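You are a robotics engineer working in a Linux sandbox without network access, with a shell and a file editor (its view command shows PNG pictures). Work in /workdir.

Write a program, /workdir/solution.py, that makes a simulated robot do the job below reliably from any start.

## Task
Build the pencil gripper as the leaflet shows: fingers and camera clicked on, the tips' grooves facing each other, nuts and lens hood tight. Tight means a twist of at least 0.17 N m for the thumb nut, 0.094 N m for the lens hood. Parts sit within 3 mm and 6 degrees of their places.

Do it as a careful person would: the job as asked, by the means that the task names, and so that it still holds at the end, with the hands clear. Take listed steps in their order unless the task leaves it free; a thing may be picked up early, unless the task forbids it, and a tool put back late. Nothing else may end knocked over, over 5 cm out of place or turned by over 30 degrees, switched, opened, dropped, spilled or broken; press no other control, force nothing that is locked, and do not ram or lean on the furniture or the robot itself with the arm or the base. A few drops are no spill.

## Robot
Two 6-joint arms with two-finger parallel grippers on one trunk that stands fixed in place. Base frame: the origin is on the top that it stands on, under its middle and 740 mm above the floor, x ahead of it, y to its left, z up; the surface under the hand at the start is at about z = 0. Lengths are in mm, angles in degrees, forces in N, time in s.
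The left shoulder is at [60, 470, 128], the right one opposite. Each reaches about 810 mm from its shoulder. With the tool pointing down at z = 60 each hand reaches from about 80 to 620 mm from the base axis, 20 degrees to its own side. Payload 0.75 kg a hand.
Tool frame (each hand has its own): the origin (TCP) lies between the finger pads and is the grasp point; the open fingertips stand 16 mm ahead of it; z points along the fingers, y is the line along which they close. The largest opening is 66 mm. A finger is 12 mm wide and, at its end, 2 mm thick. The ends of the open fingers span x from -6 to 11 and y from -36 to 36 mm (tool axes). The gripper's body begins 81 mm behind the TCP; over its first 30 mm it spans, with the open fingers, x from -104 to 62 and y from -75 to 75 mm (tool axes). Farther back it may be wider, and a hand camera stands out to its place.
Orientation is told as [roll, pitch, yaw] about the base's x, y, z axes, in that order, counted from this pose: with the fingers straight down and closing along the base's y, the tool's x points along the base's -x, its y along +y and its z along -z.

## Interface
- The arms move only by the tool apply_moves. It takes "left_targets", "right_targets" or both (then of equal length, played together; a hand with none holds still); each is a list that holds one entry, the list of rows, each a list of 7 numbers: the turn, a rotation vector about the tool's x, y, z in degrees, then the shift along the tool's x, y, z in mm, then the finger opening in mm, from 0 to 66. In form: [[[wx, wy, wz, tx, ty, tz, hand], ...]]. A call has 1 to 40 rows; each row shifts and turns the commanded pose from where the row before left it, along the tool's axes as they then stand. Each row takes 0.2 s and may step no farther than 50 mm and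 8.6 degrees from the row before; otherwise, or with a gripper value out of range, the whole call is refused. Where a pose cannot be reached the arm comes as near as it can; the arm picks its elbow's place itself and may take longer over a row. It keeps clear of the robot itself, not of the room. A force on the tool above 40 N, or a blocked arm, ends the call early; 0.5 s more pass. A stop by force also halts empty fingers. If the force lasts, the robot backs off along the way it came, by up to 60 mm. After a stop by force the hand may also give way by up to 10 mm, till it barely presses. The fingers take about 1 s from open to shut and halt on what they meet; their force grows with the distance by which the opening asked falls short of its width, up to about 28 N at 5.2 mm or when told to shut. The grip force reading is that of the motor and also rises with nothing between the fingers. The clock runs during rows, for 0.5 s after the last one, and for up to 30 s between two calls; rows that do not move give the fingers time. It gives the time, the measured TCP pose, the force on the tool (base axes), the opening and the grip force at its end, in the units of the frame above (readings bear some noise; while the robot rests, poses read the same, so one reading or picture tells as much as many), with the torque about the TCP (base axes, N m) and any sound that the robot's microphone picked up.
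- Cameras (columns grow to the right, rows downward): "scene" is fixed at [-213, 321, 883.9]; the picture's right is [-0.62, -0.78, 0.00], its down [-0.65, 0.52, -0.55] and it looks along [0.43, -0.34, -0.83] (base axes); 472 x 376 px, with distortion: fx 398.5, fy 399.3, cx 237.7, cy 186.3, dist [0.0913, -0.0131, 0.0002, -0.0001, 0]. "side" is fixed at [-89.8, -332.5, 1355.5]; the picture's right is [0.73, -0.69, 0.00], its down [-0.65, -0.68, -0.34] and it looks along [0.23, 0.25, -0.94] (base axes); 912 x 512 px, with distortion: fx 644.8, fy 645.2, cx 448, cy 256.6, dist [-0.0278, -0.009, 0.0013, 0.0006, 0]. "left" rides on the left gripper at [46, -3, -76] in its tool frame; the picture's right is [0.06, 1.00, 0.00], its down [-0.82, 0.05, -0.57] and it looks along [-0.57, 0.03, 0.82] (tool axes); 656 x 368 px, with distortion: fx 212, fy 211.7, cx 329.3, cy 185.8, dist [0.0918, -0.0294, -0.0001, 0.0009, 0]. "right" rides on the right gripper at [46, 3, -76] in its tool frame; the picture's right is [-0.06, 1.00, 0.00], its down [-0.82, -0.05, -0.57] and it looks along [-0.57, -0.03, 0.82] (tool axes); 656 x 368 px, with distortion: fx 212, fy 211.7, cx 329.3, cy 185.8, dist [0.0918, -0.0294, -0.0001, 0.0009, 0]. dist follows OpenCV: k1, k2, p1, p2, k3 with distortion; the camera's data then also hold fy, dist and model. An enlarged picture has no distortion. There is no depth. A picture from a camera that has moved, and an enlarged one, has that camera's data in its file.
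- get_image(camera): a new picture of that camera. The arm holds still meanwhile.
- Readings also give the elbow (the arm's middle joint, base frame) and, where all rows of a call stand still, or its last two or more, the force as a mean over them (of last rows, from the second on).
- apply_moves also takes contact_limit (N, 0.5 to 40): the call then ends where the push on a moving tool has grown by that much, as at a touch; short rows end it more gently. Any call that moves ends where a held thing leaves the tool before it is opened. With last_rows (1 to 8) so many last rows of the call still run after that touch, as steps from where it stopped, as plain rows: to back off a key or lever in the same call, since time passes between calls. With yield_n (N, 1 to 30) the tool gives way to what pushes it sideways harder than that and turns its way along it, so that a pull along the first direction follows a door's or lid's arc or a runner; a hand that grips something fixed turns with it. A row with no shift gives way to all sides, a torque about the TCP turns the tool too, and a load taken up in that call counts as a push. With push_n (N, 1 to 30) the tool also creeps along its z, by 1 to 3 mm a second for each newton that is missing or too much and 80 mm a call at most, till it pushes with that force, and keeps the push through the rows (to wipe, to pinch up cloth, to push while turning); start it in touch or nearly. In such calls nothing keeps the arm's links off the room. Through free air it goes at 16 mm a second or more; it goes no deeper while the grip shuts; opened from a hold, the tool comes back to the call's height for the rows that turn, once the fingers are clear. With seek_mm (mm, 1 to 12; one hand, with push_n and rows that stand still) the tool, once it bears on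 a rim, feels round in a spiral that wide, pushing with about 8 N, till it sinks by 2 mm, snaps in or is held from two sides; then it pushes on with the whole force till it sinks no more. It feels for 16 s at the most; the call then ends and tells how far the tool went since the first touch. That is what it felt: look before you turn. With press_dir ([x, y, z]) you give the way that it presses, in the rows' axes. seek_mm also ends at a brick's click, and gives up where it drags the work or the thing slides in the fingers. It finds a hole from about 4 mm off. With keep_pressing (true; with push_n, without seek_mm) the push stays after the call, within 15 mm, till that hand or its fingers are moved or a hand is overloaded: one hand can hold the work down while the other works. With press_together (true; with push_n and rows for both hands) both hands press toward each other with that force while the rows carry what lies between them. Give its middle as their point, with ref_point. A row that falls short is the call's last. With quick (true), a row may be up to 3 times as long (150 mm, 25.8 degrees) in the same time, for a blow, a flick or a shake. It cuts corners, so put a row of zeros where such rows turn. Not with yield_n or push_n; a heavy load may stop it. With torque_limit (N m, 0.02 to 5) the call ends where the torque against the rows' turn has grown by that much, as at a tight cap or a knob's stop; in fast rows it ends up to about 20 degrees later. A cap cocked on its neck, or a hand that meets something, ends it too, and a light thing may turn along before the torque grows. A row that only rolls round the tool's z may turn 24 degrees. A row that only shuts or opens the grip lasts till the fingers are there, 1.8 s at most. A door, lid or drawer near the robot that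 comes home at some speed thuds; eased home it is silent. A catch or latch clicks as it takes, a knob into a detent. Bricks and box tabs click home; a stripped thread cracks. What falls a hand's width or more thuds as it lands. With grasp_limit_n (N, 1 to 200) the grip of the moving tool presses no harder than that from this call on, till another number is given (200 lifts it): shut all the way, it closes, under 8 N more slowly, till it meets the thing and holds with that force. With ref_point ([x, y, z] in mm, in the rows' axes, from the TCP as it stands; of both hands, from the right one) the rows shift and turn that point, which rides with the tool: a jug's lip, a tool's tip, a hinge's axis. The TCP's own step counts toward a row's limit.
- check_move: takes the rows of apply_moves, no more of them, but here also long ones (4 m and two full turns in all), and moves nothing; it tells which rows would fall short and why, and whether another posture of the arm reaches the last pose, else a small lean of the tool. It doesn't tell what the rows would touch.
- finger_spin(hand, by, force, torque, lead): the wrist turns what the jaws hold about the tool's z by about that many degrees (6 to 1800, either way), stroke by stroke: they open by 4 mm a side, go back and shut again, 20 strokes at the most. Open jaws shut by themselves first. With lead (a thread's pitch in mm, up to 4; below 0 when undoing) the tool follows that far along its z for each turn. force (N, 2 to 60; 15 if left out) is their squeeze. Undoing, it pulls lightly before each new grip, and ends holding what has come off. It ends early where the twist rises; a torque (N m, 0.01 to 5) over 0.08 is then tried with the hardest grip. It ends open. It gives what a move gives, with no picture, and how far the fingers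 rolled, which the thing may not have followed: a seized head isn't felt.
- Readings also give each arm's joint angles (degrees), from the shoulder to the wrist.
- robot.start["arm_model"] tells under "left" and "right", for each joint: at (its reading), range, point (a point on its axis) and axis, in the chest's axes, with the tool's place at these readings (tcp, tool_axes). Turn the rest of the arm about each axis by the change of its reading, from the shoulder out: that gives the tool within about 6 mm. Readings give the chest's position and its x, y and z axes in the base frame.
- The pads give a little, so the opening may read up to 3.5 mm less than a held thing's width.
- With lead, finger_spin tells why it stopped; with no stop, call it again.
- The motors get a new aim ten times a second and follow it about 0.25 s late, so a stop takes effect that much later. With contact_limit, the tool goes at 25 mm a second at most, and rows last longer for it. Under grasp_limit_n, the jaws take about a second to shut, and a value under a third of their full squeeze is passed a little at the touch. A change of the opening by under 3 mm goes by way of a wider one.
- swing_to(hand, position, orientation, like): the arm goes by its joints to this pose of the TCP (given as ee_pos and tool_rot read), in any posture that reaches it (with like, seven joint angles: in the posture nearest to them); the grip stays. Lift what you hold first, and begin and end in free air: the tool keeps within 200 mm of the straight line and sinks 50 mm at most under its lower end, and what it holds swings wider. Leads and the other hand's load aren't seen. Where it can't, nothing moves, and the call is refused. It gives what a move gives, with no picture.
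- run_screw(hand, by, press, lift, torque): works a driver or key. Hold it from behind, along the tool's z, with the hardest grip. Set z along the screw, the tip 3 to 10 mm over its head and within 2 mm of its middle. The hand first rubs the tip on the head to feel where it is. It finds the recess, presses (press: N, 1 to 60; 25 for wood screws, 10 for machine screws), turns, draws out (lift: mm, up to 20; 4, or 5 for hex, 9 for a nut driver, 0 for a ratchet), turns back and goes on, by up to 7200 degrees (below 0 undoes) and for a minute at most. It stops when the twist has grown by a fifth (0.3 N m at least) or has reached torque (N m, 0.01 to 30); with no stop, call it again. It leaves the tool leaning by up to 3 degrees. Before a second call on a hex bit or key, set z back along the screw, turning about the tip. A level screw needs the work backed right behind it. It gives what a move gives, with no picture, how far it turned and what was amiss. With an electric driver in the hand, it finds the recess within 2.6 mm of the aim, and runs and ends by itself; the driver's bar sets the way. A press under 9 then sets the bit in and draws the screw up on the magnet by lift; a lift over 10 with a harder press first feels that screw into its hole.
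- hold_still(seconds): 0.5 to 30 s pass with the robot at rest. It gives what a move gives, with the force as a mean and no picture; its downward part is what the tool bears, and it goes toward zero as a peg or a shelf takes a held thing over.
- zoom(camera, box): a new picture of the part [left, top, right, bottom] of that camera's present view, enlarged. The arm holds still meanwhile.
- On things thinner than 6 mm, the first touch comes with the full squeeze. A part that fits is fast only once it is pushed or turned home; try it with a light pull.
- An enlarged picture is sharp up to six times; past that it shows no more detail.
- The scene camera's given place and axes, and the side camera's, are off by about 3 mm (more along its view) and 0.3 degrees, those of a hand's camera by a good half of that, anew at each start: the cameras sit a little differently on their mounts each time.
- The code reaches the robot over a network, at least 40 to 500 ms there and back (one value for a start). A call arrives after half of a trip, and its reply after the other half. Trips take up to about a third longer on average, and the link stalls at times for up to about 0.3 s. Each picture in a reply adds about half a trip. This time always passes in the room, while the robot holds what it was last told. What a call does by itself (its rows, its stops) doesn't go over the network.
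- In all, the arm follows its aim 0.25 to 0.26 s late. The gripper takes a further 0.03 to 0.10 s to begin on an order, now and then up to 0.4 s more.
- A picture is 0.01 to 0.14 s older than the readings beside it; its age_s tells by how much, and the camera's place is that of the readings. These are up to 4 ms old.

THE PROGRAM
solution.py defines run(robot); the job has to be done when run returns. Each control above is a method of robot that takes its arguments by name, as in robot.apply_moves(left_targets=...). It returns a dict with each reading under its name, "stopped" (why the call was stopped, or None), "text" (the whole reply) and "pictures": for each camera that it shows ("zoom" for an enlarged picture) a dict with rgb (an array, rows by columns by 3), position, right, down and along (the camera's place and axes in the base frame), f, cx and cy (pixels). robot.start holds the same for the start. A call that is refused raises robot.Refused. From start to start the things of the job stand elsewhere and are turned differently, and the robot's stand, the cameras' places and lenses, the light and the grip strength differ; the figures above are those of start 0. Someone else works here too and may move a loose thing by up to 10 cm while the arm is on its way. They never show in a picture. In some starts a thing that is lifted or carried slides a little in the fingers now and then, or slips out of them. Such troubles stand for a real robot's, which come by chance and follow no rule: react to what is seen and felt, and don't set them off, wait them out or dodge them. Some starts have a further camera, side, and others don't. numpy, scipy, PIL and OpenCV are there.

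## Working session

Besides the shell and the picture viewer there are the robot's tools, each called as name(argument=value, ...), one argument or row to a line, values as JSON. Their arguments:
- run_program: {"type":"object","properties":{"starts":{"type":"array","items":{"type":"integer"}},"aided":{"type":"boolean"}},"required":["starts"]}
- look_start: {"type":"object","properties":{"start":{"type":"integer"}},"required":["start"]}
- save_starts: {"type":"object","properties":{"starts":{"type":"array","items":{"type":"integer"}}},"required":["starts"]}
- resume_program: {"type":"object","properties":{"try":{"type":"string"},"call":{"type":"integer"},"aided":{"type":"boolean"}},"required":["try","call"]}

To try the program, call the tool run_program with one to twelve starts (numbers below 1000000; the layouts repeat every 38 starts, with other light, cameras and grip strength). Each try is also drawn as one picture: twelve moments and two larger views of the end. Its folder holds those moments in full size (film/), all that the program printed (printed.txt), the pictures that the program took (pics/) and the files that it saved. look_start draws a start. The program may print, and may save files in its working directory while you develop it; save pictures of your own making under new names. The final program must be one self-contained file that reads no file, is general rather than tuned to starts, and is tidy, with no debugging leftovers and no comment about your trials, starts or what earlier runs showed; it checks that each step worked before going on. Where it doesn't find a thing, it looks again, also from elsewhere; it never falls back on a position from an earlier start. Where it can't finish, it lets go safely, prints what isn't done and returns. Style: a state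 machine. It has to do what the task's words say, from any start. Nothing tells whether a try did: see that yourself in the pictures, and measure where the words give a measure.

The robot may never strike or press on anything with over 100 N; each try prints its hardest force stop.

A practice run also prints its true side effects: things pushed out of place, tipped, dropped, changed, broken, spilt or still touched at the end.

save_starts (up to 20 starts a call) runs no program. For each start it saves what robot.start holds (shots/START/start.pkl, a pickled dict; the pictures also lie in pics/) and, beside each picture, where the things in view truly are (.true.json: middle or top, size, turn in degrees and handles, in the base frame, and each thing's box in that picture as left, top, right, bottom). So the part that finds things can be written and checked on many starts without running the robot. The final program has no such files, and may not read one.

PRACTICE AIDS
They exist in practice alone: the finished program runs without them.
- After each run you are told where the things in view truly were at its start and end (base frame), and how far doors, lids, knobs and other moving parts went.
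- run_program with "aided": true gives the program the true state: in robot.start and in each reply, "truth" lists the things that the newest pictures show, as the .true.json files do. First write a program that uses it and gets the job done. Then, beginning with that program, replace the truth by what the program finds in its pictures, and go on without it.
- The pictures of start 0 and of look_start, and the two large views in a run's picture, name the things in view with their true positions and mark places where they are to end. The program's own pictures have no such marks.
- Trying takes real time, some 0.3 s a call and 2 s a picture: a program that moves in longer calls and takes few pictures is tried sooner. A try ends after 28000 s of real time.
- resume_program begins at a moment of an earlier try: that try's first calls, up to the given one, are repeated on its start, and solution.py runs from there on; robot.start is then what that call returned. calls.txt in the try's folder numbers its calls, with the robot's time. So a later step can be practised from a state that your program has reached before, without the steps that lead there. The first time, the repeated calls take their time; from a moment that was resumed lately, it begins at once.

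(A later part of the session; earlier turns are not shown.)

run_program(
  starts=[1,2,3,4,5,6,7,8,9,10,11,12],
)

```text
start 1: the program ran to its end; ended at 1727 s after 965 calls; force stops 0; side effects: none; picture: runs/023_start1/film.png
truly, at the start (base frame, mm): gripper motor middle [371.0, -40.0, 28.0], turned -112.0 degrees; driver board middle [392.0, 264.0, 18.0], turned -84.0 degrees; light ring middle [274.0, 216.0, 4.0], turned -164.0 degrees; motor shell middle [142.0, 93.0, 12.0], turned 125.0 degrees; jaw guide middle [216.0, 333.0, 8.0], turned -36.0 degrees; pinion middle [455.0, 222.0, 5.0], turned -174.0 degrees; slotted cover middle [449.0, 432.0, 15.0], turned -119.0 degrees; ball bearing middle [157.0, -151.0, 5.0], turned 178.0 degrees; toothed jaw middle [425.0, -322.0, 17.0], turned 0.0 degrees; grooved tip middle [225.0, 98.0, 15.0], turned -119.0 degrees; toothed jaw middle [379.0, -229.0, 17.0], turned 162.0 degrees; grooved tip middle [563.0, -60.0, 15.0], turned 139.0 degrees; camera post middle [207.0, -34.0, 25.0], turned -97.0 degrees; thumb nut middle [117.0, -145.0, 12.0], turned -51.0 degrees; gripper finger middle [474.0, -274.0, 26.0], turned -138.0 degrees; thumb nut middle [303.0, -29.0, 12.0], turned 10.0 degrees
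truly, at the end (base frame, mm): gripper motor middle [320.0, 100.0, 56.0], turned 0.0 degrees; driver board middle [320.0, 72.0, 41.0], turned -90.0 degrees; light ring middle [320.0, 99.0, 32.0], turned 90.0 degrees; motor shell middle [320.0, 99.0, 48.0], turned 90.0 degrees; jaw guide middle [321.0, 100.0, 68.0], turned -90.0 degrees; pinion middle [321.0, 99.0, 70.0], turned 121.0 degrees; slotted cover middle [320.0, 100.0, 79.0], turned -90.0 degrees; ball bearing middle [320.0, 100.0, 79.0], turned -63.0 degrees; toothed jaw middle [303.0, 98.0, 82.0], turned 90.0 degrees; grooved tip middle [320.0, 115.0, 138.0], turned -90.0 degrees; toothed jaw middle [337.0, 99.0, 82.0], turned -90.0 degrees; grooved tip middle [320.0, 82.0, 138.0], turned 90.0 degrees; camera post middle [368.0, 100.0, 53.0], turned 176.0 degrees; thumb nut middle [320.0, 54.0, 94.0], turned -120.0 degrees; gripper finger middle [311.0, 82.0, 113.0], turned 90.0 degrees; thumb nut middle [320.0, 146.0, 94.0], turned -20.0 degrees
the thumb nut is not where it was
the thumb nut is not where it was
the thumb nut is not where it was
the thumb nut is not where it was
the thumb nut is not where it was
the thumb nut is not where it was
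the thumb nut is not where it was
the gripper is built

start 2: the program ran to its end; ended at 2196 s after 1098 calls; force stops 0; side effects: pg camera is still touched; pg finger0 is still touched; picture: runs/023_start2/film.png
truly, at the start (base frame, mm): gripper motor middle [455.0, -32.0, 28.0], turned -49.0 degrees; driver board middle [466.0, 185.0, 18.0], turned -79.0 degrees; light ring middle [138.0, 130.0, 4.0], turned -159.0 degrees; motor shell middle [202.0, -69.0, 12.0], turned -122.0 degrees; jaw guide middle [91.0, 291.0, 8.0], turned 93.0 degrees; pinion middle [435.0, 34.0, 5.0], turned 74.0 degrees; slotted cover middle [327.0, 304.0, 15.0], turned -108.0 degrees; ball bearing middle [220.0, 39.0, 5.0], turned 40.0 degrees; toothed jaw middle [348.0, -219.0, 17.0], turned -179.0 degrees; grooved tip middle [318.0, -320.0, 15.0], turned -1.0 degrees; toothed jaw middle [207.0, -295.0, 17.0], turned 164.0 degrees; grooved tip middle [455.0, -251.0, 15.0], turned 37.0 degrees; camera post middle [377.0, -287.0, 25.0], turned -46.0 degrees; thumb nut middle [367.0, -155.0, 12.0], turned 42.0 degrees; gripper finger middle [424.0, -190.0, 26.0], turned -144.0 degrees; thumb nut middle [536.0, -363.0, 12.0], turned 56.0 degrees
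truly, at the end (base frame, mm): gripper motor middle [320.0, 0.0, 56.0], turned 0.0 degrees; driver board middle [326.0, 27.0, 35.0], turned -90.0 degrees; light ring middle [320.0, 0.0, 32.0], turned 90.0 degrees; motor shell middle [320.0, 0.0, 48.0], turned -90.0 degrees; jaw guide middle [321.0, 0.0, 68.0], turned -90.0 degrees; pinion middle [320.0, 1.0, 70.0], turned -177.0 degrees; slotted cover middle [320.0, 0.0, 79.0], turned 90.0 degrees; ball bearing middle [320.0, 0.0, 79.0], turned 179.0 degrees; toothed jaw middle [337.0, 2.0, 82.0], turned -89.0 degrees; grooved tip middle [321.0, 17.0, 138.0], turned -90.0 degrees; toothed jaw middle [304.0, 0.0, 82.0], turned 90.0 degrees; grooved tip middle [322.0, -15.0, 138.0], turned 90.0 degrees; camera post middle [243.0, 1.0, 10.0], turned -90.0 degrees; thumb nut middle [320.0, 46.0, 94.0], turned 11.0 degrees; gripper finger middle [312.0, -16.0, 113.0], turned 90.0 degrees; thumb nut middle [320.0, -46.0, 94.0], turned 14.0 degrees
the motor does not go in
the motor does not go in
a move was stopped
a move was stopped
the toothed jaw is not where it was
the camera does not click
the camera does not click
the camera does not click
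the camera does not click
the camera does not click
the camera does not click
the camera does not click
the camera does not click
the camera does not click
the camera does not click
the camera does not click
the camera does not click
the camera does not click
the camera does not click
not mounted: camera, lens hood

start 3: the program ran to its end; ended at 649 s after 346 calls; force stops 0; side effects: none; picture: runs/023_start3/film.png
truly, at the start (base frame, mm): gripper motor middle [449.0, -210.0, 28.0], turned -180.0 degrees; driver board middle [490.0, 48.0, 18.0], turned -100.0 degrees; light ring middle [192.0, 40.0, 4.0], turned -96.0 degrees; motor shell middle [344.0, 103.0, 12.0], turned -102.0 degrees; jaw guide middle [166.0, 211.0, 8.0], turned -14.0 degrees; pinion middle [383.0, -217.0, 5.0], turned 95.0 degrees; slotted cover middle [374.0, 258.0, 15.0], turned -94.0 degrees; ball bearing middle [137.0, -357.0, 5.0], turned -49.0 degrees; toothed jaw middle [451.0, -31.0, 17.0], turned -91.0 degrees; grooved tip middle [287.0, -324.0, 15.0], turned 118.0 degrees; toothed jaw middle [397.0, -446.0, 17.0], turned 76.0 degrees; grooved tip middle [335.0, -165.0, 15.0], turned -136.0 degrees; camera post middle [279.0, 50.0, 25.0], turned -2.0 degrees; thumb nut middle [533.0, -312.0, 12.0], turned 2.0 degrees; gripper finger middle [113.0, -45.0, 26.0], turned -163.0 degrees; thumb nut middle [236.0, -268.0, 12.0], turned 24.0 degrees
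truly, at the end (base frame, mm): gripper motor middle [320.0, -50.0, 56.0], turned -90.0 degrees; light ring middle [320.0, -50.0, 32.0], turned -90.0 degrees; motor shell middle [320.0, -50.0, 48.0], turned -90.0 degrees; jaw guide middle [320.0, -50.0, 68.0], turned 90.0 degrees; pinion middle [320.0, -49.0, 70.0], turned 149.0 degrees; slotted cover middle [309.0, -48.0, 101.0], turned 103.0 degrees; ball bearing middle [137.0, -357.0, 5.0], turned -49.0 degrees; toothed jaw middle [303.0, -48.0, 82.0], turned 90.0 degrees; grooved tip middle [287.0, -324.0, 15.0], turned 118.0 degrees; toothed jaw middle [337.0, -49.0, 82.0], turned -90.0 degrees; grooved tip middle [335.0, -165.0, 15.0], turned -136.0 degrees; camera post middle [279.0, 50.0, 25.0], turned -2.0 degrees; thumb nut middle [533.0, -312.0, 12.0], turned 2.0 degrees; gripper finger middle [113.0, -45.0, 26.0], turned -163.0 degrees; thumb nut middle [236.0, -268.0, 12.0], turned 24.0 degrees; gripper finger middle [192.0, -60.0, 26.0], turned 55.0 degrees
a move was stopped
no way was found to take the slotted cover to its seat
no way was found to take the slotted cover to its seat
no way was found to take the slotted cover to its seat
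no way was found to take the slotted cover to its seat
no way was found to take the slotted cover to its seat
no way was found to take the slotted cover to its seat
no way was found to take the slotted cover to its seat
no way was found to take the slotted cover to its seat
no way was found to take the slotted cover to its seat
no way was found to take the slotted cover to its seat
not mounted: slotted cover, ball bearing, thumb nut, thumb nut, gripper finger, gripper finger, grooved tip, grooved tip, camera post, camera, lens hood

start 4: the program ran to its end; ended at 1822 s after 940 calls; force stops 0; side effects: none; picture: runs/023_start4/film.png
truly, at the start (base frame, mm): gripper motor middle [227.0, -81.0, 28.0], turned -69.0 degrees; driver board middle [423.0, 131.0, 18.0], turned -114.0 degrees; light ring middle [17.0, 316.0, 4.0], turned -73.0 degrees; motor shell middle [330.0, -88.0, 12.0], turned -11.0 degrees; jaw guide middle [481.0, 369.0, 8.0], turned 30.0 degrees; pinion middle [236.0, -165.0, 5.0], turned -122.0 degrees; slotted cover middle [291.0, 304.0, 15.0], turned -64.0 degrees; ball bearing middle [409.0, 52.0, 5.0], turned 114.0 degrees; toothed jaw middle [442.0, -80.0, 17.0], turned 91.0 degrees; grooved tip middle [359.0, 14.0, 15.0], turned 115.0 degrees; toothed jaw middle [340.0, -168.0, 17.0], turned 1.0 degrees; grooved tip middle [408.0, -278.0, 15.0], turned -146.0 degrees; camera post middle [462.0, -152.0, 25.0], turned 61.0 degrees; thumb nut middle [307.0, 172.0, 12.0], turned 69.0 degrees; gripper finger middle [103.0, 76.0, 26.0], turned 179.0 degrees; thumb nut middle [183.0, 98.0, 12.0], turned -172.0 degrees
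truly, at the end (base frame, mm): gripper motor middle [189.0, 61.0, 15.0], turned -104.0 degrees; driver board middle [270.0, 22.0, 41.0], turned -90.0 degrees; light ring middle [270.0, 49.0, 32.0], turned 90.0 degrees; motor shell middle [270.0, 50.0, 48.0], turned -90.0 degrees; jaw guide middle [270.0, 49.0, 68.0], turned -90.0 degrees; pinion middle [270.0, 48.0, 70.0], turned 89.0 degrees; slotted cover middle [270.0, 50.0, 79.0], turned -90.0 degrees; ball bearing middle [270.0, 49.0, 79.0], turned 115.0 degrees; toothed jaw middle [253.0, 49.0, 82.0], turned 90.0 degrees; grooved tip middle [270.0, 63.0, 138.0], turned -90.0 degrees; toothed jaw middle [287.0, 48.0, 82.0], turned -89.0 degrees; grooved tip middle [270.0, 33.0, 138.0], turned 89.0 degrees; camera post middle [318.0, 50.0, 53.0], turned -91.0 degrees; thumb nut middle [270.0, 96.0, 94.0], turned 45.0 degrees; gripper finger middle [279.0, 64.0, 113.0], turned -89.0 degrees; thumb nut middle [270.0, 4.0, 94.0], turned -52.0 degrees
the light ring is not seen in the hand
the light ring is not seen in the hand
the light ring is not seen in the hand
the light ring is not seen in the hand
the light ring is not seen in the hand
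the light ring is not seen in the hand
the thumb nut is not where it was
the gripper is built

start 5: the program ran to its end; ended at 880 s after 464 calls; force stops 0; side effects: none; picture: runs/023_start5/film.png
truly, at the start (base frame, mm): gripper motor middle [194.0, 344.0, 28.0], turned 122.0 degrees; driver board middle [473.0, 198.0, 18.0], turned -90.0 degrees; light ring middle [212.0, 226.0, 4.0], turned 101.0 degrees; motor shell middle [305.0, 281.0, 12.0], turned -96.0 degrees; jaw guide middle [71.0, 294.0, 8.0], turned -46.0 degrees; pinion middle [392.0, -102.0, 5.0], turned -102.0 degrees; slotted cover middle [300.0, 420.0, 15.0], turned -108.0 degrees; ball bearing middle [181.0, 102.0, 5.0], turned 150.0 degrees; toothed jaw middle [309.0, -113.0, 17.0], turned 174.0 degrees; grooved tip middle [178.0, -81.0, 15.0], turned -24.0 degrees; toothed jaw middle [359.0, -197.0, 17.0], turned 171.0 degrees; grooved tip middle [367.0, -14.0, 15.0], turned -151.0 degrees; camera post middle [483.0, -31.0, 25.0], turned 53.0 degrees; thumb nut middle [270.0, -169.0, 12.0], turned 121.0 degrees; gripper finger middle [212.0, 10.0, 26.0], turned -175.0 degrees; thumb nut middle [135.0, -126.0, 12.0], turned 104.0 degrees
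truly, at the end (base frame, mm): gripper motor middle [292.0, 274.0, 23.0], turned -82.0 degrees; driver board middle [320.0, 72.0, 41.0], turned -90.0 degrees; light ring middle [212.0, 226.0, 4.0], turned 101.0 degrees; motor shell middle [305.0, 270.0, 12.0], turned -93.0 degrees; jaw guide middle [71.0, 294.0, 8.0], turned -46.0 degrees; pinion middle [392.0, -102.0, 5.0], turned -102.0 degrees; slotted cover middle [300.0, 420.0, 15.0], turned -108.0 degrees; ball bearing middle [181.0, 102.0, 5.0], turned 150.0 degrees; toothed jaw middle [309.0, -113.0, 17.0], turned 174.0 degrees; grooved tip middle [178.0, -81.0, 15.0], turned -24.0 degrees; toothed jaw middle [359.0, -197.0, 17.0], turned 171.0 degrees; grooved tip middle [367.0, -14.0, 15.0], turned -151.0 degrees; camera post middle [483.0, -31.0, 25.0], turned 53.0 degrees; thumb nut middle [270.0, -169.0, 12.0], turned 121.0 degrees; gripper finger middle [212.0, 10.0, 26.0], turned -175.0 degrees; thumb nut middle [135.0, -126.0, 12.0], turned 104.0 degrees
the motor is not where it was
a move was stopped
the motor is not where it was
the motor is not where it was
the motor was not found
not mounted: motor, light ring, motor shell, jaw guide, pinion, toothed jaw, toothed jaw, slotted cover, ball bearing, thumb nut, thumb nut, gripper finger, gripper finger, grooved tip, grooved tip, camera post, camera, lens hood

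start 6: the program ran to its end; ended at 1827 s after 911 calls; force stops 0; side effects: none; picture: runs/023_start6/film.png
truly, at the start (base frame, mm): gripper motor middle [395.0, -83.0, 28.0], turned -5.0 degrees; driver board middle [397.0, 116.0, 18.0], turned -84.0 degrees; light ring middle [493.0, 276.0, 4.0], turned 143.0 degrees; motor shell middle [255.0, 103.0, 12.0], turned 157.0 degrees; jaw guide middle [124.0, 323.0, 8.0], turned -97.0 degrees; pinion middle [179.0, -338.0, 5.0], turned 44.0 degrees; slotted cover middle [290.0, 232.0, 15.0], turned -76.0 degrees; ball bearing middle [72.0, -98.0, 5.0], turned -73.0 degrees; toothed jaw middle [245.0, -273.0, 17.0], turned 31.0 degrees; grooved tip middle [57.0, -329.0, 15.0], turned 158.0 degrees; toothed jaw middle [372.0, -187.0, 17.0], turned -79.0 degrees; grooved tip middle [327.0, -388.0, 15.0], turned -103.0 degrees; camera post middle [118.0, -94.0, 25.0], turned -87.0 degrees; thumb nut middle [419.0, -206.0, 12.0], turned -22.0 degrees; gripper finger middle [203.0, -211.0, 26.0], turned -175.0 degrees; thumb nut middle [162.0, -94.0, 12.0], turned 158.0 degrees
truly, at the end (base frame, mm): gripper motor middle [270.0, -50.0, 56.0], turned 1.0 degrees; driver board middle [270.0, -79.0, 41.0], turned -90.0 degrees; light ring middle [270.0, -50.0, 32.0], turned -90.0 degrees; motor shell middle [270.0, -50.0, 48.0], turned -90.0 degrees; jaw guide middle [270.0, -50.0, 68.0], turned 90.0 degrees; pinion middle [270.0, -49.0, 70.0], turned 79.0 degrees; slotted cover middle [270.0, -50.0, 79.0], turned 90.0 degrees; ball bearing middle [270.0, -50.0, 79.0], turned -64.0 degrees; toothed jaw middle [253.0, -46.0, 82.0], turned 90.0 degrees; grooved tip middle [270.0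, -62.0, 138.0], turned 90.0 degrees; toothed jaw middle [288.0, -51.0, 82.0], turned -90.0 degrees; grooved tip middle [271.0, -35.0, 138.0], turned -90.0 degrees; camera post middle [318.0, -50.0, 53.0], turned -2.0 degrees; thumb nut middle [270.0, -4.0, 94.0], turned -33.0 degrees; gripper finger middle [280.0, -35.0, 113.0], turned -90.0 degrees; thumb nut middle [270.0, -96.0, 94.0], turned 175.0 degrees
the motor does not go in
the hand does not get to the grooved tip
the gripper is built

start 7: the program ran to its end; ended at 2133 s after 1026 calls; force stops 0; side effects: none; picture: runs/023_start7/film.png
truly, at the start (base frame, mm): gripper motor middle [410.0, -108.0, 28.0], turned 31.0 degrees; driver board middle [336.0, 137.0, 18.0], turned -79.0 degrees; light ring middle [125.0, 28.0, 4.0], turned -61.0 degrees; motor shell middle [108.0, 199.0, 12.0], turned 30.0 degrees; jaw guide middle [537.0, 311.0, 8.0], turned 27.0 degrees; pinion middle [364.0, -169.0, 5.0], turned -1.0 degrees; slotted cover middle [334.0, 267.0, 15.0], turned -69.0 degrees; ball bearing middle [210.0, 51.0, 5.0], turned -26.0 degrees; toothed jaw middle [134.0, -331.0, 17.0], turned 178.0 degrees; grooved tip middle [386.0, -216.0, 15.0], turned 55.0 degrees; toothed jaw middle [211.0, -92.0, 17.0], turned 156.0 degrees; grooved tip middle [438.0, -413.0, 15.0], turned 68.0 degrees; camera post middle [207.0, -239.0, 25.0], turned -33.0 degrees; thumb nut middle [411.0, 85.0, 12.0], turned 126.0 degrees; gripper finger middle [313.0, -194.0, 26.0], turned -166.0 degrees; thumb nut middle [101.0, -244.0, 12.0], turned -49.0 degrees
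truly, at the end (base frame, mm): gripper motor middle [320.0, 1.0, 56.0], turned -90.0 degrees; light ring middle [320.0, 0.0, 32.0], turned -90.0 degrees; motor shell middle [320.0, -1.0, 48.0], turned 90.0 degrees; jaw guide middle [320.0, 0.0, 68.0], turned 90.0 degrees; pinion middle [321.0, 1.0, 70.0], turned -68.0 degrees; slotted cover middle [320.0, 0.0, 79.0], turned 90.0 degrees; ball bearing middle [320.0, 0.0, 79.0], turned 57.0 degrees; toothed jaw middle [303.0, 4.0, 82.0], turned 90.0 degrees; grooved tip middle [321.0, 16.0, 138.0], turned -91.0 degrees; toothed jaw middle [338.0, 0.0, 82.0], turned -90.0 degrees; grooved tip middle [320.0, -12.0, 138.0], turned 90.0 degrees; camera post middle [368.0, 0.0, 53.0], turned 90.0 degrees; thumb nut middle [320.0, 46.0, 94.0], turned -133.0 degrees; gripper finger middle [330.0, 16.0, 113.0], turned -91.0 degrees; thumb nut middle [320.0, -46.0, 94.0], turned -91.0 degrees; gripper finger middle [311.0, -13.0, 113.0], turned 90.0 degrees
the thumb nut is not where it was
the thumb nut is not where it was
the thumb nut is not where it was
the thumb nut is not where it was
the thumb nut is not where it was
the thumb nut is not where it was
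the thumb nut is not where it was
the thumb nut is not where it was
the thumb nut is not where it was
the fingers missed the lens hood
the lens hood was not found
not mounted: lens hood

start 8: the program ran to its end; ended at 698 s after 352 calls; force stops 0; side effects: none; picture: runs/023_start8/film.png
truly, at the start (base frame, mm): gripper motor middle [486.0, -38.0, 28.0], turned 118.0 degrees; driver board middle [427.0, 145.0, 18.0], turned -101.0 degrees; light ring middle [132.0, 145.0, 4.0], turned -152.0 degrees; motor shell middle [153.0, 45.0, 12.0], turned 4.0 degrees; jaw guide middle [212.0, 369.0, 8.0], turned -172.0 degrees; pinion middle [291.0, -357.0, 5.0], turned 99.0 degrees; slotted cover middle [330.0, 233.0, 15.0], turned -96.0 degrees; ball bearing middle [243.0, -240.0, 5.0], turned 114.0 degrees; toothed jaw middle [437.0, -221.0, 17.0], turned -134.0 degrees; grooved tip middle [444.0, -382.0, 15.0], turned 60.0 degrees; toothed jaw middle [519.0, -355.0, 17.0], turned 41.0 degrees; grooved tip middle [421.0, -328.0, 15.0], turned 9.0 degrees; camera post middle [392.0, 263.0, 25.0], turned -144.0 degrees; thumb nut middle [441.0, 44.0, 12.0], turned 25.0 degrees; gripper finger middle [418.0, -97.0, 26.0], turned 15.0 degrees; thumb nut middle [353.0, -124.0, 12.0], turned -62.0 degrees
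truly, at the end (base frame, mm): gripper motor middle [321.0, 0.0, 56.0], turned 180.0 degrees; driver board middle [320.0, -27.0, 41.0], turned 90.0 degrees; light ring middle [320.0, 0.0, 32.0], turned -90.0 degrees; motor shell middle [320.0, 0.0, 48.0], turned -90.0 degrees; jaw guide middle [320.0, 0.0, 68.0], turned -90.0 degrees; slotted cover middle [321.0, 2.0, 96.0], turned -90.0 degrees; ball bearing middle [243.0, -240.0, 5.0], turned 114.0 degrees; toothed jaw middle [304.0, 3.0, 82.0], turned 90.0 degrees; grooved tip middle [444.0, -382.0, 15.0], turned 60.0 degrees; toothed jaw middle [337.0, -1.0, 82.0], turned -90.0 degrees; grooved tip middle [421.0, -328.0, 15.0], turned 9.0 degrees; camera post middle [392.0, 263.0, 25.0], turned -144.0 degrees; thumb nut middle [441.0, 44.0, 12.0], turned 25.0 degrees; gripper finger middle [418.0, -97.0, 26.0], turned 15.0 degrees; thumb nut middle [353.0, -124.0, 12.0], turned -62.0 degrees; gripper finger middle [269.0, -112.0, 26.0], turned -86.0 degrees
a move was stopped
no way was found to take the slotted cover to its seat
no way was found to take the slotted cover to its seat
no way was found to take the slotted cover to its seat
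no way was found to take the slotted cover to its seat
no way was found to take the slotted cover to its seat
no way was found to take the slotted cover to its seat
no way was found to take the slotted cover to its seat
no way was found to take the slotted cover to its seat
no way was found to take the slotted cover to its seat
no way was found to take the slotted cover to its seat
not mounted: slotted cover, ball bearing, thumb nut, thumb nut, gripper finger, gripper finger, grooved tip, grooved tip, camera post, camera, lens hood

start 9: the program ran to its end; ended at 1088 s after 548 calls; force stops 0; side effects: pg deck is still touched; pg pinion is still touched; picture: runs/023_start9/film.png
truly, at the start (base frame, mm): gripper motor middle [216.0, -71.0, 28.0], turned -115.0 degrees; driver board middle [518.0, 128.0, 18.0], turned -72.0 degrees; light ring middle [269.0, 162.0, 4.0], turned 26.0 degrees; motor shell middle [172.0, 36.0, 12.0], turned -155.0 degrees; jaw guide middle [165.0, 309.0, 8.0], turned -5.0 degrees; pinion middle [411.0, 144.0, 5.0], turned -88.0 degrees; slotted cover middle [399.0, 320.0, 15.0], turned -82.0 degrees; ball bearing middle [199.0, -196.0, 5.0], turned -101.0 degrees; toothed jaw middle [528.0, -24.0, 17.0], turned 105.0 degrees; grooved tip middle [421.0, -374.0, 15.0], turned 153.0 degrees; toothed jaw middle [435.0, -266.0, 17.0], turned 91.0 degrees; grooved tip middle [375.0, -109.0, 15.0], turned 51.0 degrees; camera post middle [510.0, -228.0, 25.0], turned -151.0 degrees; thumb nut middle [292.0, -342.0, 12.0], turned -132.0 degrees; gripper finger middle [363.0, -179.0, 26.0], turned -31.0 degrees; thumb nut middle [397.0, 34.0, 12.0], turned -174.0 degrees
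truly, at the end (base frame, mm): gripper motor middle [320.0, -1.0, 56.0], turned 89.0 degrees; light ring middle [320.0, 0.0, 32.0], turned -90.0 degrees; motor shell middle [320.0, -1.0, 48.0], turned -90.0 degrees; jaw guide middle [320.0, -1.0, 68.0], turned -90.0 degrees; pinion middle [321.0, -2.0, 81.0], turned -120.0 degrees; slotted cover middle [399.0, 320.0, 15.0], turned -82.0 degrees; ball bearing middle [199.0, -196.0, 5.0], turned -101.0 degrees; toothed jaw middle [528.0, -24.0, 17.0], turned 105.0 degrees; grooved tip middle [421.0, -374.0, 15.0], turned 153.0 degrees; toothed jaw middle [435.0, -266.0, 17.0], turned 91.0 degrees; grooved tip middle [375.0, -109.0, 15.0], turned 51.0 degrees; camera post middle [510.0, -228.0, 25.0], turned -151.0 degrees; thumb nut middle [292.0, -342.0, 12.0], turned -132.0 degrees; gripper finger middle [363.0, -179.0, 26.0], turned -31.0 degrees; thumb nut middle [397.0, 34.0, 12.0], turned -174.0 degrees; gripper finger middle [217.0, -292.0, 26.0], turned -48.0 degrees
the jaw guide is not where it was
the pinion does not go in
the pinion does not go in
the pinion does not go in
the pinion does not go in
the pinion does not go in
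the pinion does not go in
the pinion does not go in
the pinion does not go in
the pinion does not go in
the pinion does not go in
the pinion does not go in
the pinion does not go in
the pinion does not go in
the pinion does not go in
not mounted: pinion, toothed jaw, toothed jaw, slotted cover, ball bearing, thumb nut, thumb nut, gripper finger, gripper finger, grooved tip, grooved tip, camera post, camera, lens hood

start 10: the program ran to its end; ended at 1841 s after 899 calls; force stops 0; side effects: none; picture: runs/023_start10/film.png
truly, at the start (base frame, mm): gripper motor middle [186.0, 83.0, 28.0], turned 58.0 degrees; driver board middle [491.0, 129.0, 18.0], turned -101.0 degrees; light ring middle [344.0, 112.0, 4.0], turned 69.0 degrees; motor shell middle [466.0, -23.0, 12.0], turned 37.0 degrees; jaw guide middle [45.0, 187.0, 8.0], turned 151.0 degrees; pinion middle [217.0, -38.0, 5.0], turned 0.0 degrees; slotted cover middle [321.0, 262.0, 15.0], turned -61.0 degrees; ball bearing middle [480.0, 73.0, 5.0], turned -85.0 degrees; toothed jaw middle [513.0, -333.0, 17.0], turned 122.0 degrees; grooved tip middle [400.0, -164.0, 15.0], turned 79.0 degrees; toothed jaw middle [145.0, -30.0, 17.0], turned -14.0 degrees; grooved tip middle [484.0, -162.0, 15.0], turned 40.0 degrees; camera post middle [282.0, -206.0, 25.0], turned -58.0 degrees; thumb nut middle [388.0, -208.0, 12.0], turned -86.0 degrees; gripper finger middle [97.0, -314.0, 26.0], turned 45.0 degrees; thumb nut middle [331.0, -350.0, 12.0], turned 152.0 degrees
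truly, at the end (base frame, mm): gripper motor middle [320.0, -50.0, 56.0], turned 90.0 degrees; driver board middle [320.0, -78.0, 41.0], turned -90.0 degrees; light ring middle [320.0, -51.0, 32.0], turned 90.0 degrees; motor shell middle [320.0, -50.0, 48.0], turned 90.0 degrees; jaw guide middle [320.0, -50.0, 68.0], turned -90.0 degrees; pinion middle [321.0, -49.0, 70.0], turned 28.0 degrees; slotted cover middle [320.0, -50.0, 79.0], turned 90.0 degrees; ball bearing middle [320.0, -49.0, 79.0], turned -125.0 degrees; toothed jaw middle [338.0, -49.0, 82.0], turned -90.0 degrees; grooved tip middle [320.0, -64.0, 138.0], turned 90.0 degrees; toothed jaw middle [303.0, -48.0, 82.0], turned 90.0 degrees; grooved tip middle [321.0, -33.0, 138.0], turned -90.0 degrees; camera post middle [368.0, -50.0, 53.0], turned 88.0 degrees; thumb nut middle [320.0, -96.0, 94.0], turned -122.0 degrees; gripper finger middle [311.0, -64.0, 113.0], turned 90.0 degrees; thumb nut middle [320.0, -4.0, 94.0], turned 138.0 degrees
the gripper is built

start 11: the program ran to its end; ended at 432 s after 235 calls; force stops 0; side effects: none; picture: runs/023_start11/film.png
truly, at the start (base frame, mm): gripper motor middle [369.0, 125.0, 28.0], turned 107.0 degrees; driver board middle [457.0, 187.0, 18.0], turned -70.0 degrees; light ring middle [168.0, 100.0, 4.0], turned -170.0 degrees; motor shell middle [455.0, 300.0, 12.0], turned -10.0 degrees; jaw guide middle [174.0, 246.0, 8.0], turned 131.0 degrees; pinion middle [113.0, -41.0, 5.0], turned 19.0 degrees; slotted cover middle [314.0, 235.0, 15.0], turned -69.0 degrees; ball bearing middle [418.0, 86.0, 5.0], turned 60.0 degrees; toothed jaw middle [135.0, -157.0, 17.0], turned 11.0 degrees; grooved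 tip middle [195.0, -74.0, 15.0], turned 161.0 degrees; toothed jaw middle [185.0, 11.0, 17.0], turned -76.0 degrees; grooved tip middle [197.0, -181.0, 15.0], turned -144.0 degrees; camera post middle [435.0, -118.0, 25.0], turned 164.0 degrees; thumb nut middle [403.0, -223.0, 12.0], turned 103.0 degrees; gripper finger middle [447.0, -51.0, 26.0], turned -14.0 degrees; thumb nut middle [236.0, -27.0, 12.0], turned 74.0 degrees
truly, at the end (base frame, mm): gripper motor middle [320.0, 0.0, 56.0], turned -90.0 degrees; light ring middle [320.0, 0.0, 32.0], turned -90.0 degrees; motor shell middle [320.0, 0.0, 48.0], turned -90.0 degrees; jaw guide middle [320.0, 0.0, 68.0], turned -90.0 degrees; pinion middle [113.0, -41.0, 5.0], turned 19.0 degrees; slotted cover middle [314.0, 235.0, 15.0], turned -69.0 degrees; ball bearing middle [418.0, 86.0, 5.0], turned 60.0 degrees; toothed jaw middle [135.0, -157.0, 17.0], turned 11.0 degrees; grooved tip middle [195.0, -74.0, 15.0], turned 161.0 degrees; toothed jaw middle [185.0, 11.0, 17.0], turned -76.0 degrees; grooved tip middle [197.0, -181.0, 15.0], turned -144.0 degrees; camera post middle [435.0, -118.0, 25.0], turned 164.0 degrees; thumb nut middle [403.0, -223.0, 12.0], turned 103.0 degrees; gripper finger middle [447.0, -51.0, 26.0], turned -14.0 degrees; thumb nut middle [236.0, -27.0, 12.0], turned 74.0 degrees; gripper finger middle [374.0, -124.0, 26.0], turned -12.0 degrees
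the pinion is not where it was
no way was found to take the pinion to its seat
no way was found to take the pinion to its seat
no way was found to take the pinion to its seat
no way was found to take the pinion to its seat
no way was found to take the pinion to its seat
no way was found to take the pinion to its seat
no way was found to take the pinion to its seat
no way was found to take the pinion to its seat
no way was found to take the pinion to its seat
no way was found to take the pinion to its seat
not mounted: pinion, toothed jaw, toothed jaw, slotted cover, ball bearing, thumb nut, thumb nut, gripper finger, gripper finger, grooved tip, grooved tip, camera post, camera, lens hood

start 12: the program ran to its end; ended at 480 s after 264 calls; force stops 0; side effects: none; picture: runs/023_start12/film.png
truly, at the start (base frame, mm): gripper motor middle [162.0, 45.0, 28.0], turned -158.0 degrees; driver board middle [438.0, 242.0, 18.0], turned -95.0 degrees; light ring middle [236.0, 181.0, 4.0], turned -92.0 degrees; motor shell middle [357.0, 150.0, 12.0], turned -89.0 degrees; jaw guide middle [229.0, 338.0, 8.0], turned 90.0 degrees; pinion middle [420.0, -311.0, 5.0], turned -126.0 degrees; slotted cover middle [317.0, 303.0, 15.0], turned -92.0 degrees; ball bearing middle [205.0, -13.0, 5.0], turned -75.0 degrees; toothed jaw middle [447.0, 77.0, 17.0], turned 80.0 degrees; grooved tip middle [263.0, -154.0, 15.0], turned 175.0 degrees; toothed jaw middle [255.0, -199.0, 17.0], turned -21.0 degrees; grooved tip middle [332.0, -161.0, 15.0], turned -73.0 degrees; camera post middle [547.0, -354.0, 25.0], turned 59.0 degrees; thumb nut middle [192.0, -167.0, 12.0], turned 28.0 degrees; gripper finger middle [209.0, -302.0, 26.0], turned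 -160.0 degrees; thumb nut middle [266.0, -85.0, 12.0], turned -33.0 degrees
truly, at the end (base frame, mm): gripper motor middle [320.0, 0.0, 56.0], turned -180.0 degrees; light ring middle [320.0, 0.0, 32.0], turned 90.0 degrees; motor shell middle [320.0, -1.0, 48.0], turned 90.0 degrees; jaw guide middle [320.0, -1.0, 68.0], turned -90.0 degrees; pinion middle [420.0, -311.0, 5.0], turned -126.0 degrees; slotted cover middle [317.0, 303.0, 15.0], turned -92.0 degrees; ball bearing middle [205.0, -13.0, 5.0], turned -75.0 degrees; toothed jaw middle [447.0, 77.0, 17.0], turned 80.0 degrees; grooved tip middle [263.0, -154.0, 15.0], turned 175.0 degrees; toothed jaw middle [255.0, -199.0, 17.0], turned -21.0 degrees; grooved tip middle [332.0, -161.0, 15.0], turned -73.0 degrees; camera post middle [547.0, -354.0, 25.0], turned 59.0 degrees; thumb nut middle [192.0, -167.0, 12.0], turned 28.0 degrees; gripper finger middle [209.0, -302.0, 26.0], turned -160.0 degrees; thumb nut middle [266.0, -85.0, 12.0], turned -33.0 degrees; gripper finger middle [341.0, -289.0, 26.0], turned -142.0 degrees
no way was found to take the pinion to its seat
no way was found to take the pinion to its seat
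no way was found to take the pinion to its seat
no way was found to take the pinion to its seat
no way was found to take the pinion to its seat
no way was found to take the pinion to its seat
no way was found to take the pinion to its seat
no way was found to take the pinion to its seat
no way was found to take the pinion to its seat
no way was found to take the pinion to its seat
no way was found to take the pinion to its seat
not mounted: pinion, toothed jaw, toothed jaw, slotted cover, ball bearing, thumb nut, thumb nut, gripper finger, gripper finger, grooved tip, grooved tip, camera post, camera, lens hood
```

```bash
cd /workdir/dev
for s in 1 2 3 4 5 6 7 8 9 10 11 12; do echo "--- $s"; grep -E "stopped|heard|LOOSE|== recover|== rethink" ../runs/023_start$s/trace.txt | grep -v "torque_limit\|heard: snap" | sed -E 's/lag \[[^]]*\]//; s/ +/ /g' | cut -c1-230 | awk '{k=$2 $3 $7 $8 $9; if(k!=p) print; p=k}' | head -14; done
```

```text
--- 1
[474] == recover 11 cpu 99 the thumb nut is not where it was
--- 2
[131] == recover 1 cpu 75 the motor does not go in
[287] apply l 14 [418.1 29.7 122.9] F [-9.2 11.3 -4.2] h 103.5 Mz 0.0 w 0.0 g 19.9 stopped in row 8 (left hand): the held thing left the tool; the commanded pose is now the measured one
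[287] == recover 5 cpu 90 a move was stopped
[366] apply r 40 [ 358.1 -218.7 57. ] F [1.1 0. 1. ] h 25.7 Mz -0.04 w 0.0 g 22.5 stopped in row 1 (right hand): the held thing left the tool; the commanded pose is now the measured one
[366] == recover 7 cpu 102 a move was stopped
[386] == recover 7 cpu 144 the toothed jaw is not where it was
[845] == recover 17 cpu 201 the camera does not click
[893] == rethink 17 cpu 206
[917] == recover 17 cpu 208 the camera does not click
[953] == rethink 17 cpu 210
[981] == recover 17 cpu 213 the camera does not click
[1016] == rethink 17 cpu 217
[1029] == recover 17 cpu 218 the camera does not click
[1070] == rethink 17 cpu 222
--- 3
[80] LOOSE fit driver board [ 0.23 0.15 0.42 -0.71 -5.88 -0. ]
[278] LOOSE fit toothed jaw [ 2.44 -0.32 0.99 -0.12 -0.03 0.08]
[330] apply l 12 [320.5 -42.3 127.5] F [-0.3 1.1 1.8] h 108.9 Mz -0.02 w 1.3 g 0.0 stopped in row 12 (left hand): the held thing left the tool; the commanded pose is now the measured one
[330] == recover 8 cpu 86 a move was stopped
[345] == recover 8 cpu 103 no way was found to take the slotted cover to its seat
--- 4
[134] LOOSE fit light ring [ 8.94 3.64 -6.2 2.99 -17.18 4.64]
[134] == recover 2 cpu 60 the light ring is not seen in the hand
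[147] == rethink 2 cpu 61
[149] == recover 2 cpu 62 the light ring is not seen in the hand
[159] LOOSE fit light ring [ -7.03 -4.92 -18.89 1.63 -9.78 -1.37]
[159] == recover 2 cpu 63 the light ring is not seen in the hand
[162] == rethink 2 cpu 63
[167] LOOSE fit light ring [ 2.9 -0.55 2.51 -1.82 6.15 1.32]
[167] == rethink 2 cpu 65
[334] LOOSE fit toothed jaw [-5.1 -0.56 1.35 -0.21 -0.11 -0.04]
[381] LOOSE fit ball bearing [ 1.76 -8.2 -0.39 0.08 -0.49 10.01]
[495] == recover 11 cpu 105 the thumb nut is not where it was
--- 5
[90] LOOSE fit motor [ 16.07 7.52 0.82 -0.48 -2.47 -30.44]
[90] == recover 1 cpu 66 the motor is not where it was
[107] apply l 29 [323.4 146. 135. ] F [ 6.5 -8.9 0.6] h 105.2 Mz -0.02 w 0.0 g 24.5 stopped in row 21 (left hand): the held thing left the tool; the commanded pose is now the measured one
[107] == recover 1 cpu 70 a move was stopped
[217] LOOSE fit motor [-14.73 7.59 0.47 -0.64 0.1 0.53]
[217] == recover 1 cpu 139 the motor is not where it was
[463] == recover 1 cpu 285 the motor was not found
--- 6
[122] == recover 1 cpu 48 the motor does not go in
[139] LOOSE fit motor [ 2.93 -0.29 0.86 -1.39 -6.45 0.55]
[213] LOOSE fit jaw guide [-6.26 -1.63 -2.44 -4.49 13. 1.69]
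[213] == rethink 4 cpu 56
[215] LOOSE fit jaw guide [ 1.87 1.37 3.07 4.7 3.08 -1.22]
[215] == rethink 4 cpu 56
[416] LOOSE fit ball bearing [-2.77 1.03 2.91 0.92 -4.79 -1.12]
[678] == recover 15 cpu 98 the hand does not get to the grooved tip
--- 7
[174] LOOSE fit motor shell [-16.49 -0.12 0.07 -0.55 -0.1 -0.03]
[174] == rethink 3 cpu 69
[434] == recover 11 cpu 101 the thumb nut is not where it was
[851] == recover 18 cpu 145 the fingers missed the lens hood
[1025] == recover 18 cpu 179 the lens hood was not found
--- 8
[106] == rethink 1 cpu 55
[113] LOOSE fit motor [-1.36 0.15 -1.84 0.16 1.26 -0.15]
[242] == rethink 5 cpu 69
[332] apply l 18 [320.6 -1.9 128.7] F [-6.2 10.5 -2.8] h 109.6 Mz -0.04 w 8.8 g 0.0 stopped in row 18 (left hand): the held thing left the tool; the commanded pose is now the measured one
[332] == recover 8 cpu 80 a move was stopped
[351] == recover 8 cpu 104 no way was found to take the slotted cover to its seat
--- 9
[203] LOOSE fit jaw guide [16.06 25. 0.54 0.07 -0.1 -9.2 ]
[203] == recover 4 cpu 76 the jaw guide is not where it was
[222] LOOSE fit jaw guide [-1.86 -1.02 3.26 0. 20.78 1.5 ]
[222] == rethink 4 cpu 84
[224] LOOSE fit jaw guide [-0.15 0.97 -2.23 0.68 -2.82 -1.24]
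[282] == recover 5 cpu 101 the pinion does not go in
[326] == rethink 5 cpu 107
[340] == recover 5 cpu 109 the pinion does not go in
[389] == rethink 5 cpu 117
[407] == recover 5 cpu 121 the pinion does not go in
[455] == rethink 5 cpu 127
[470] == recover 5 cpu 129 the pinion does not go in
[518] == rethink 5 cpu 135
[531] == recover 5 cpu 138 the pinion does not go in
--- 10
--- 11
[227] == recover 5 cpu 68 the pinion is not where it was
[234] == recover 5 cpu 70 no way was found to take the pinion to its seat
--- 12
[263] == recover 5 cpu 74 no way was found to take the pinion to its seat
```

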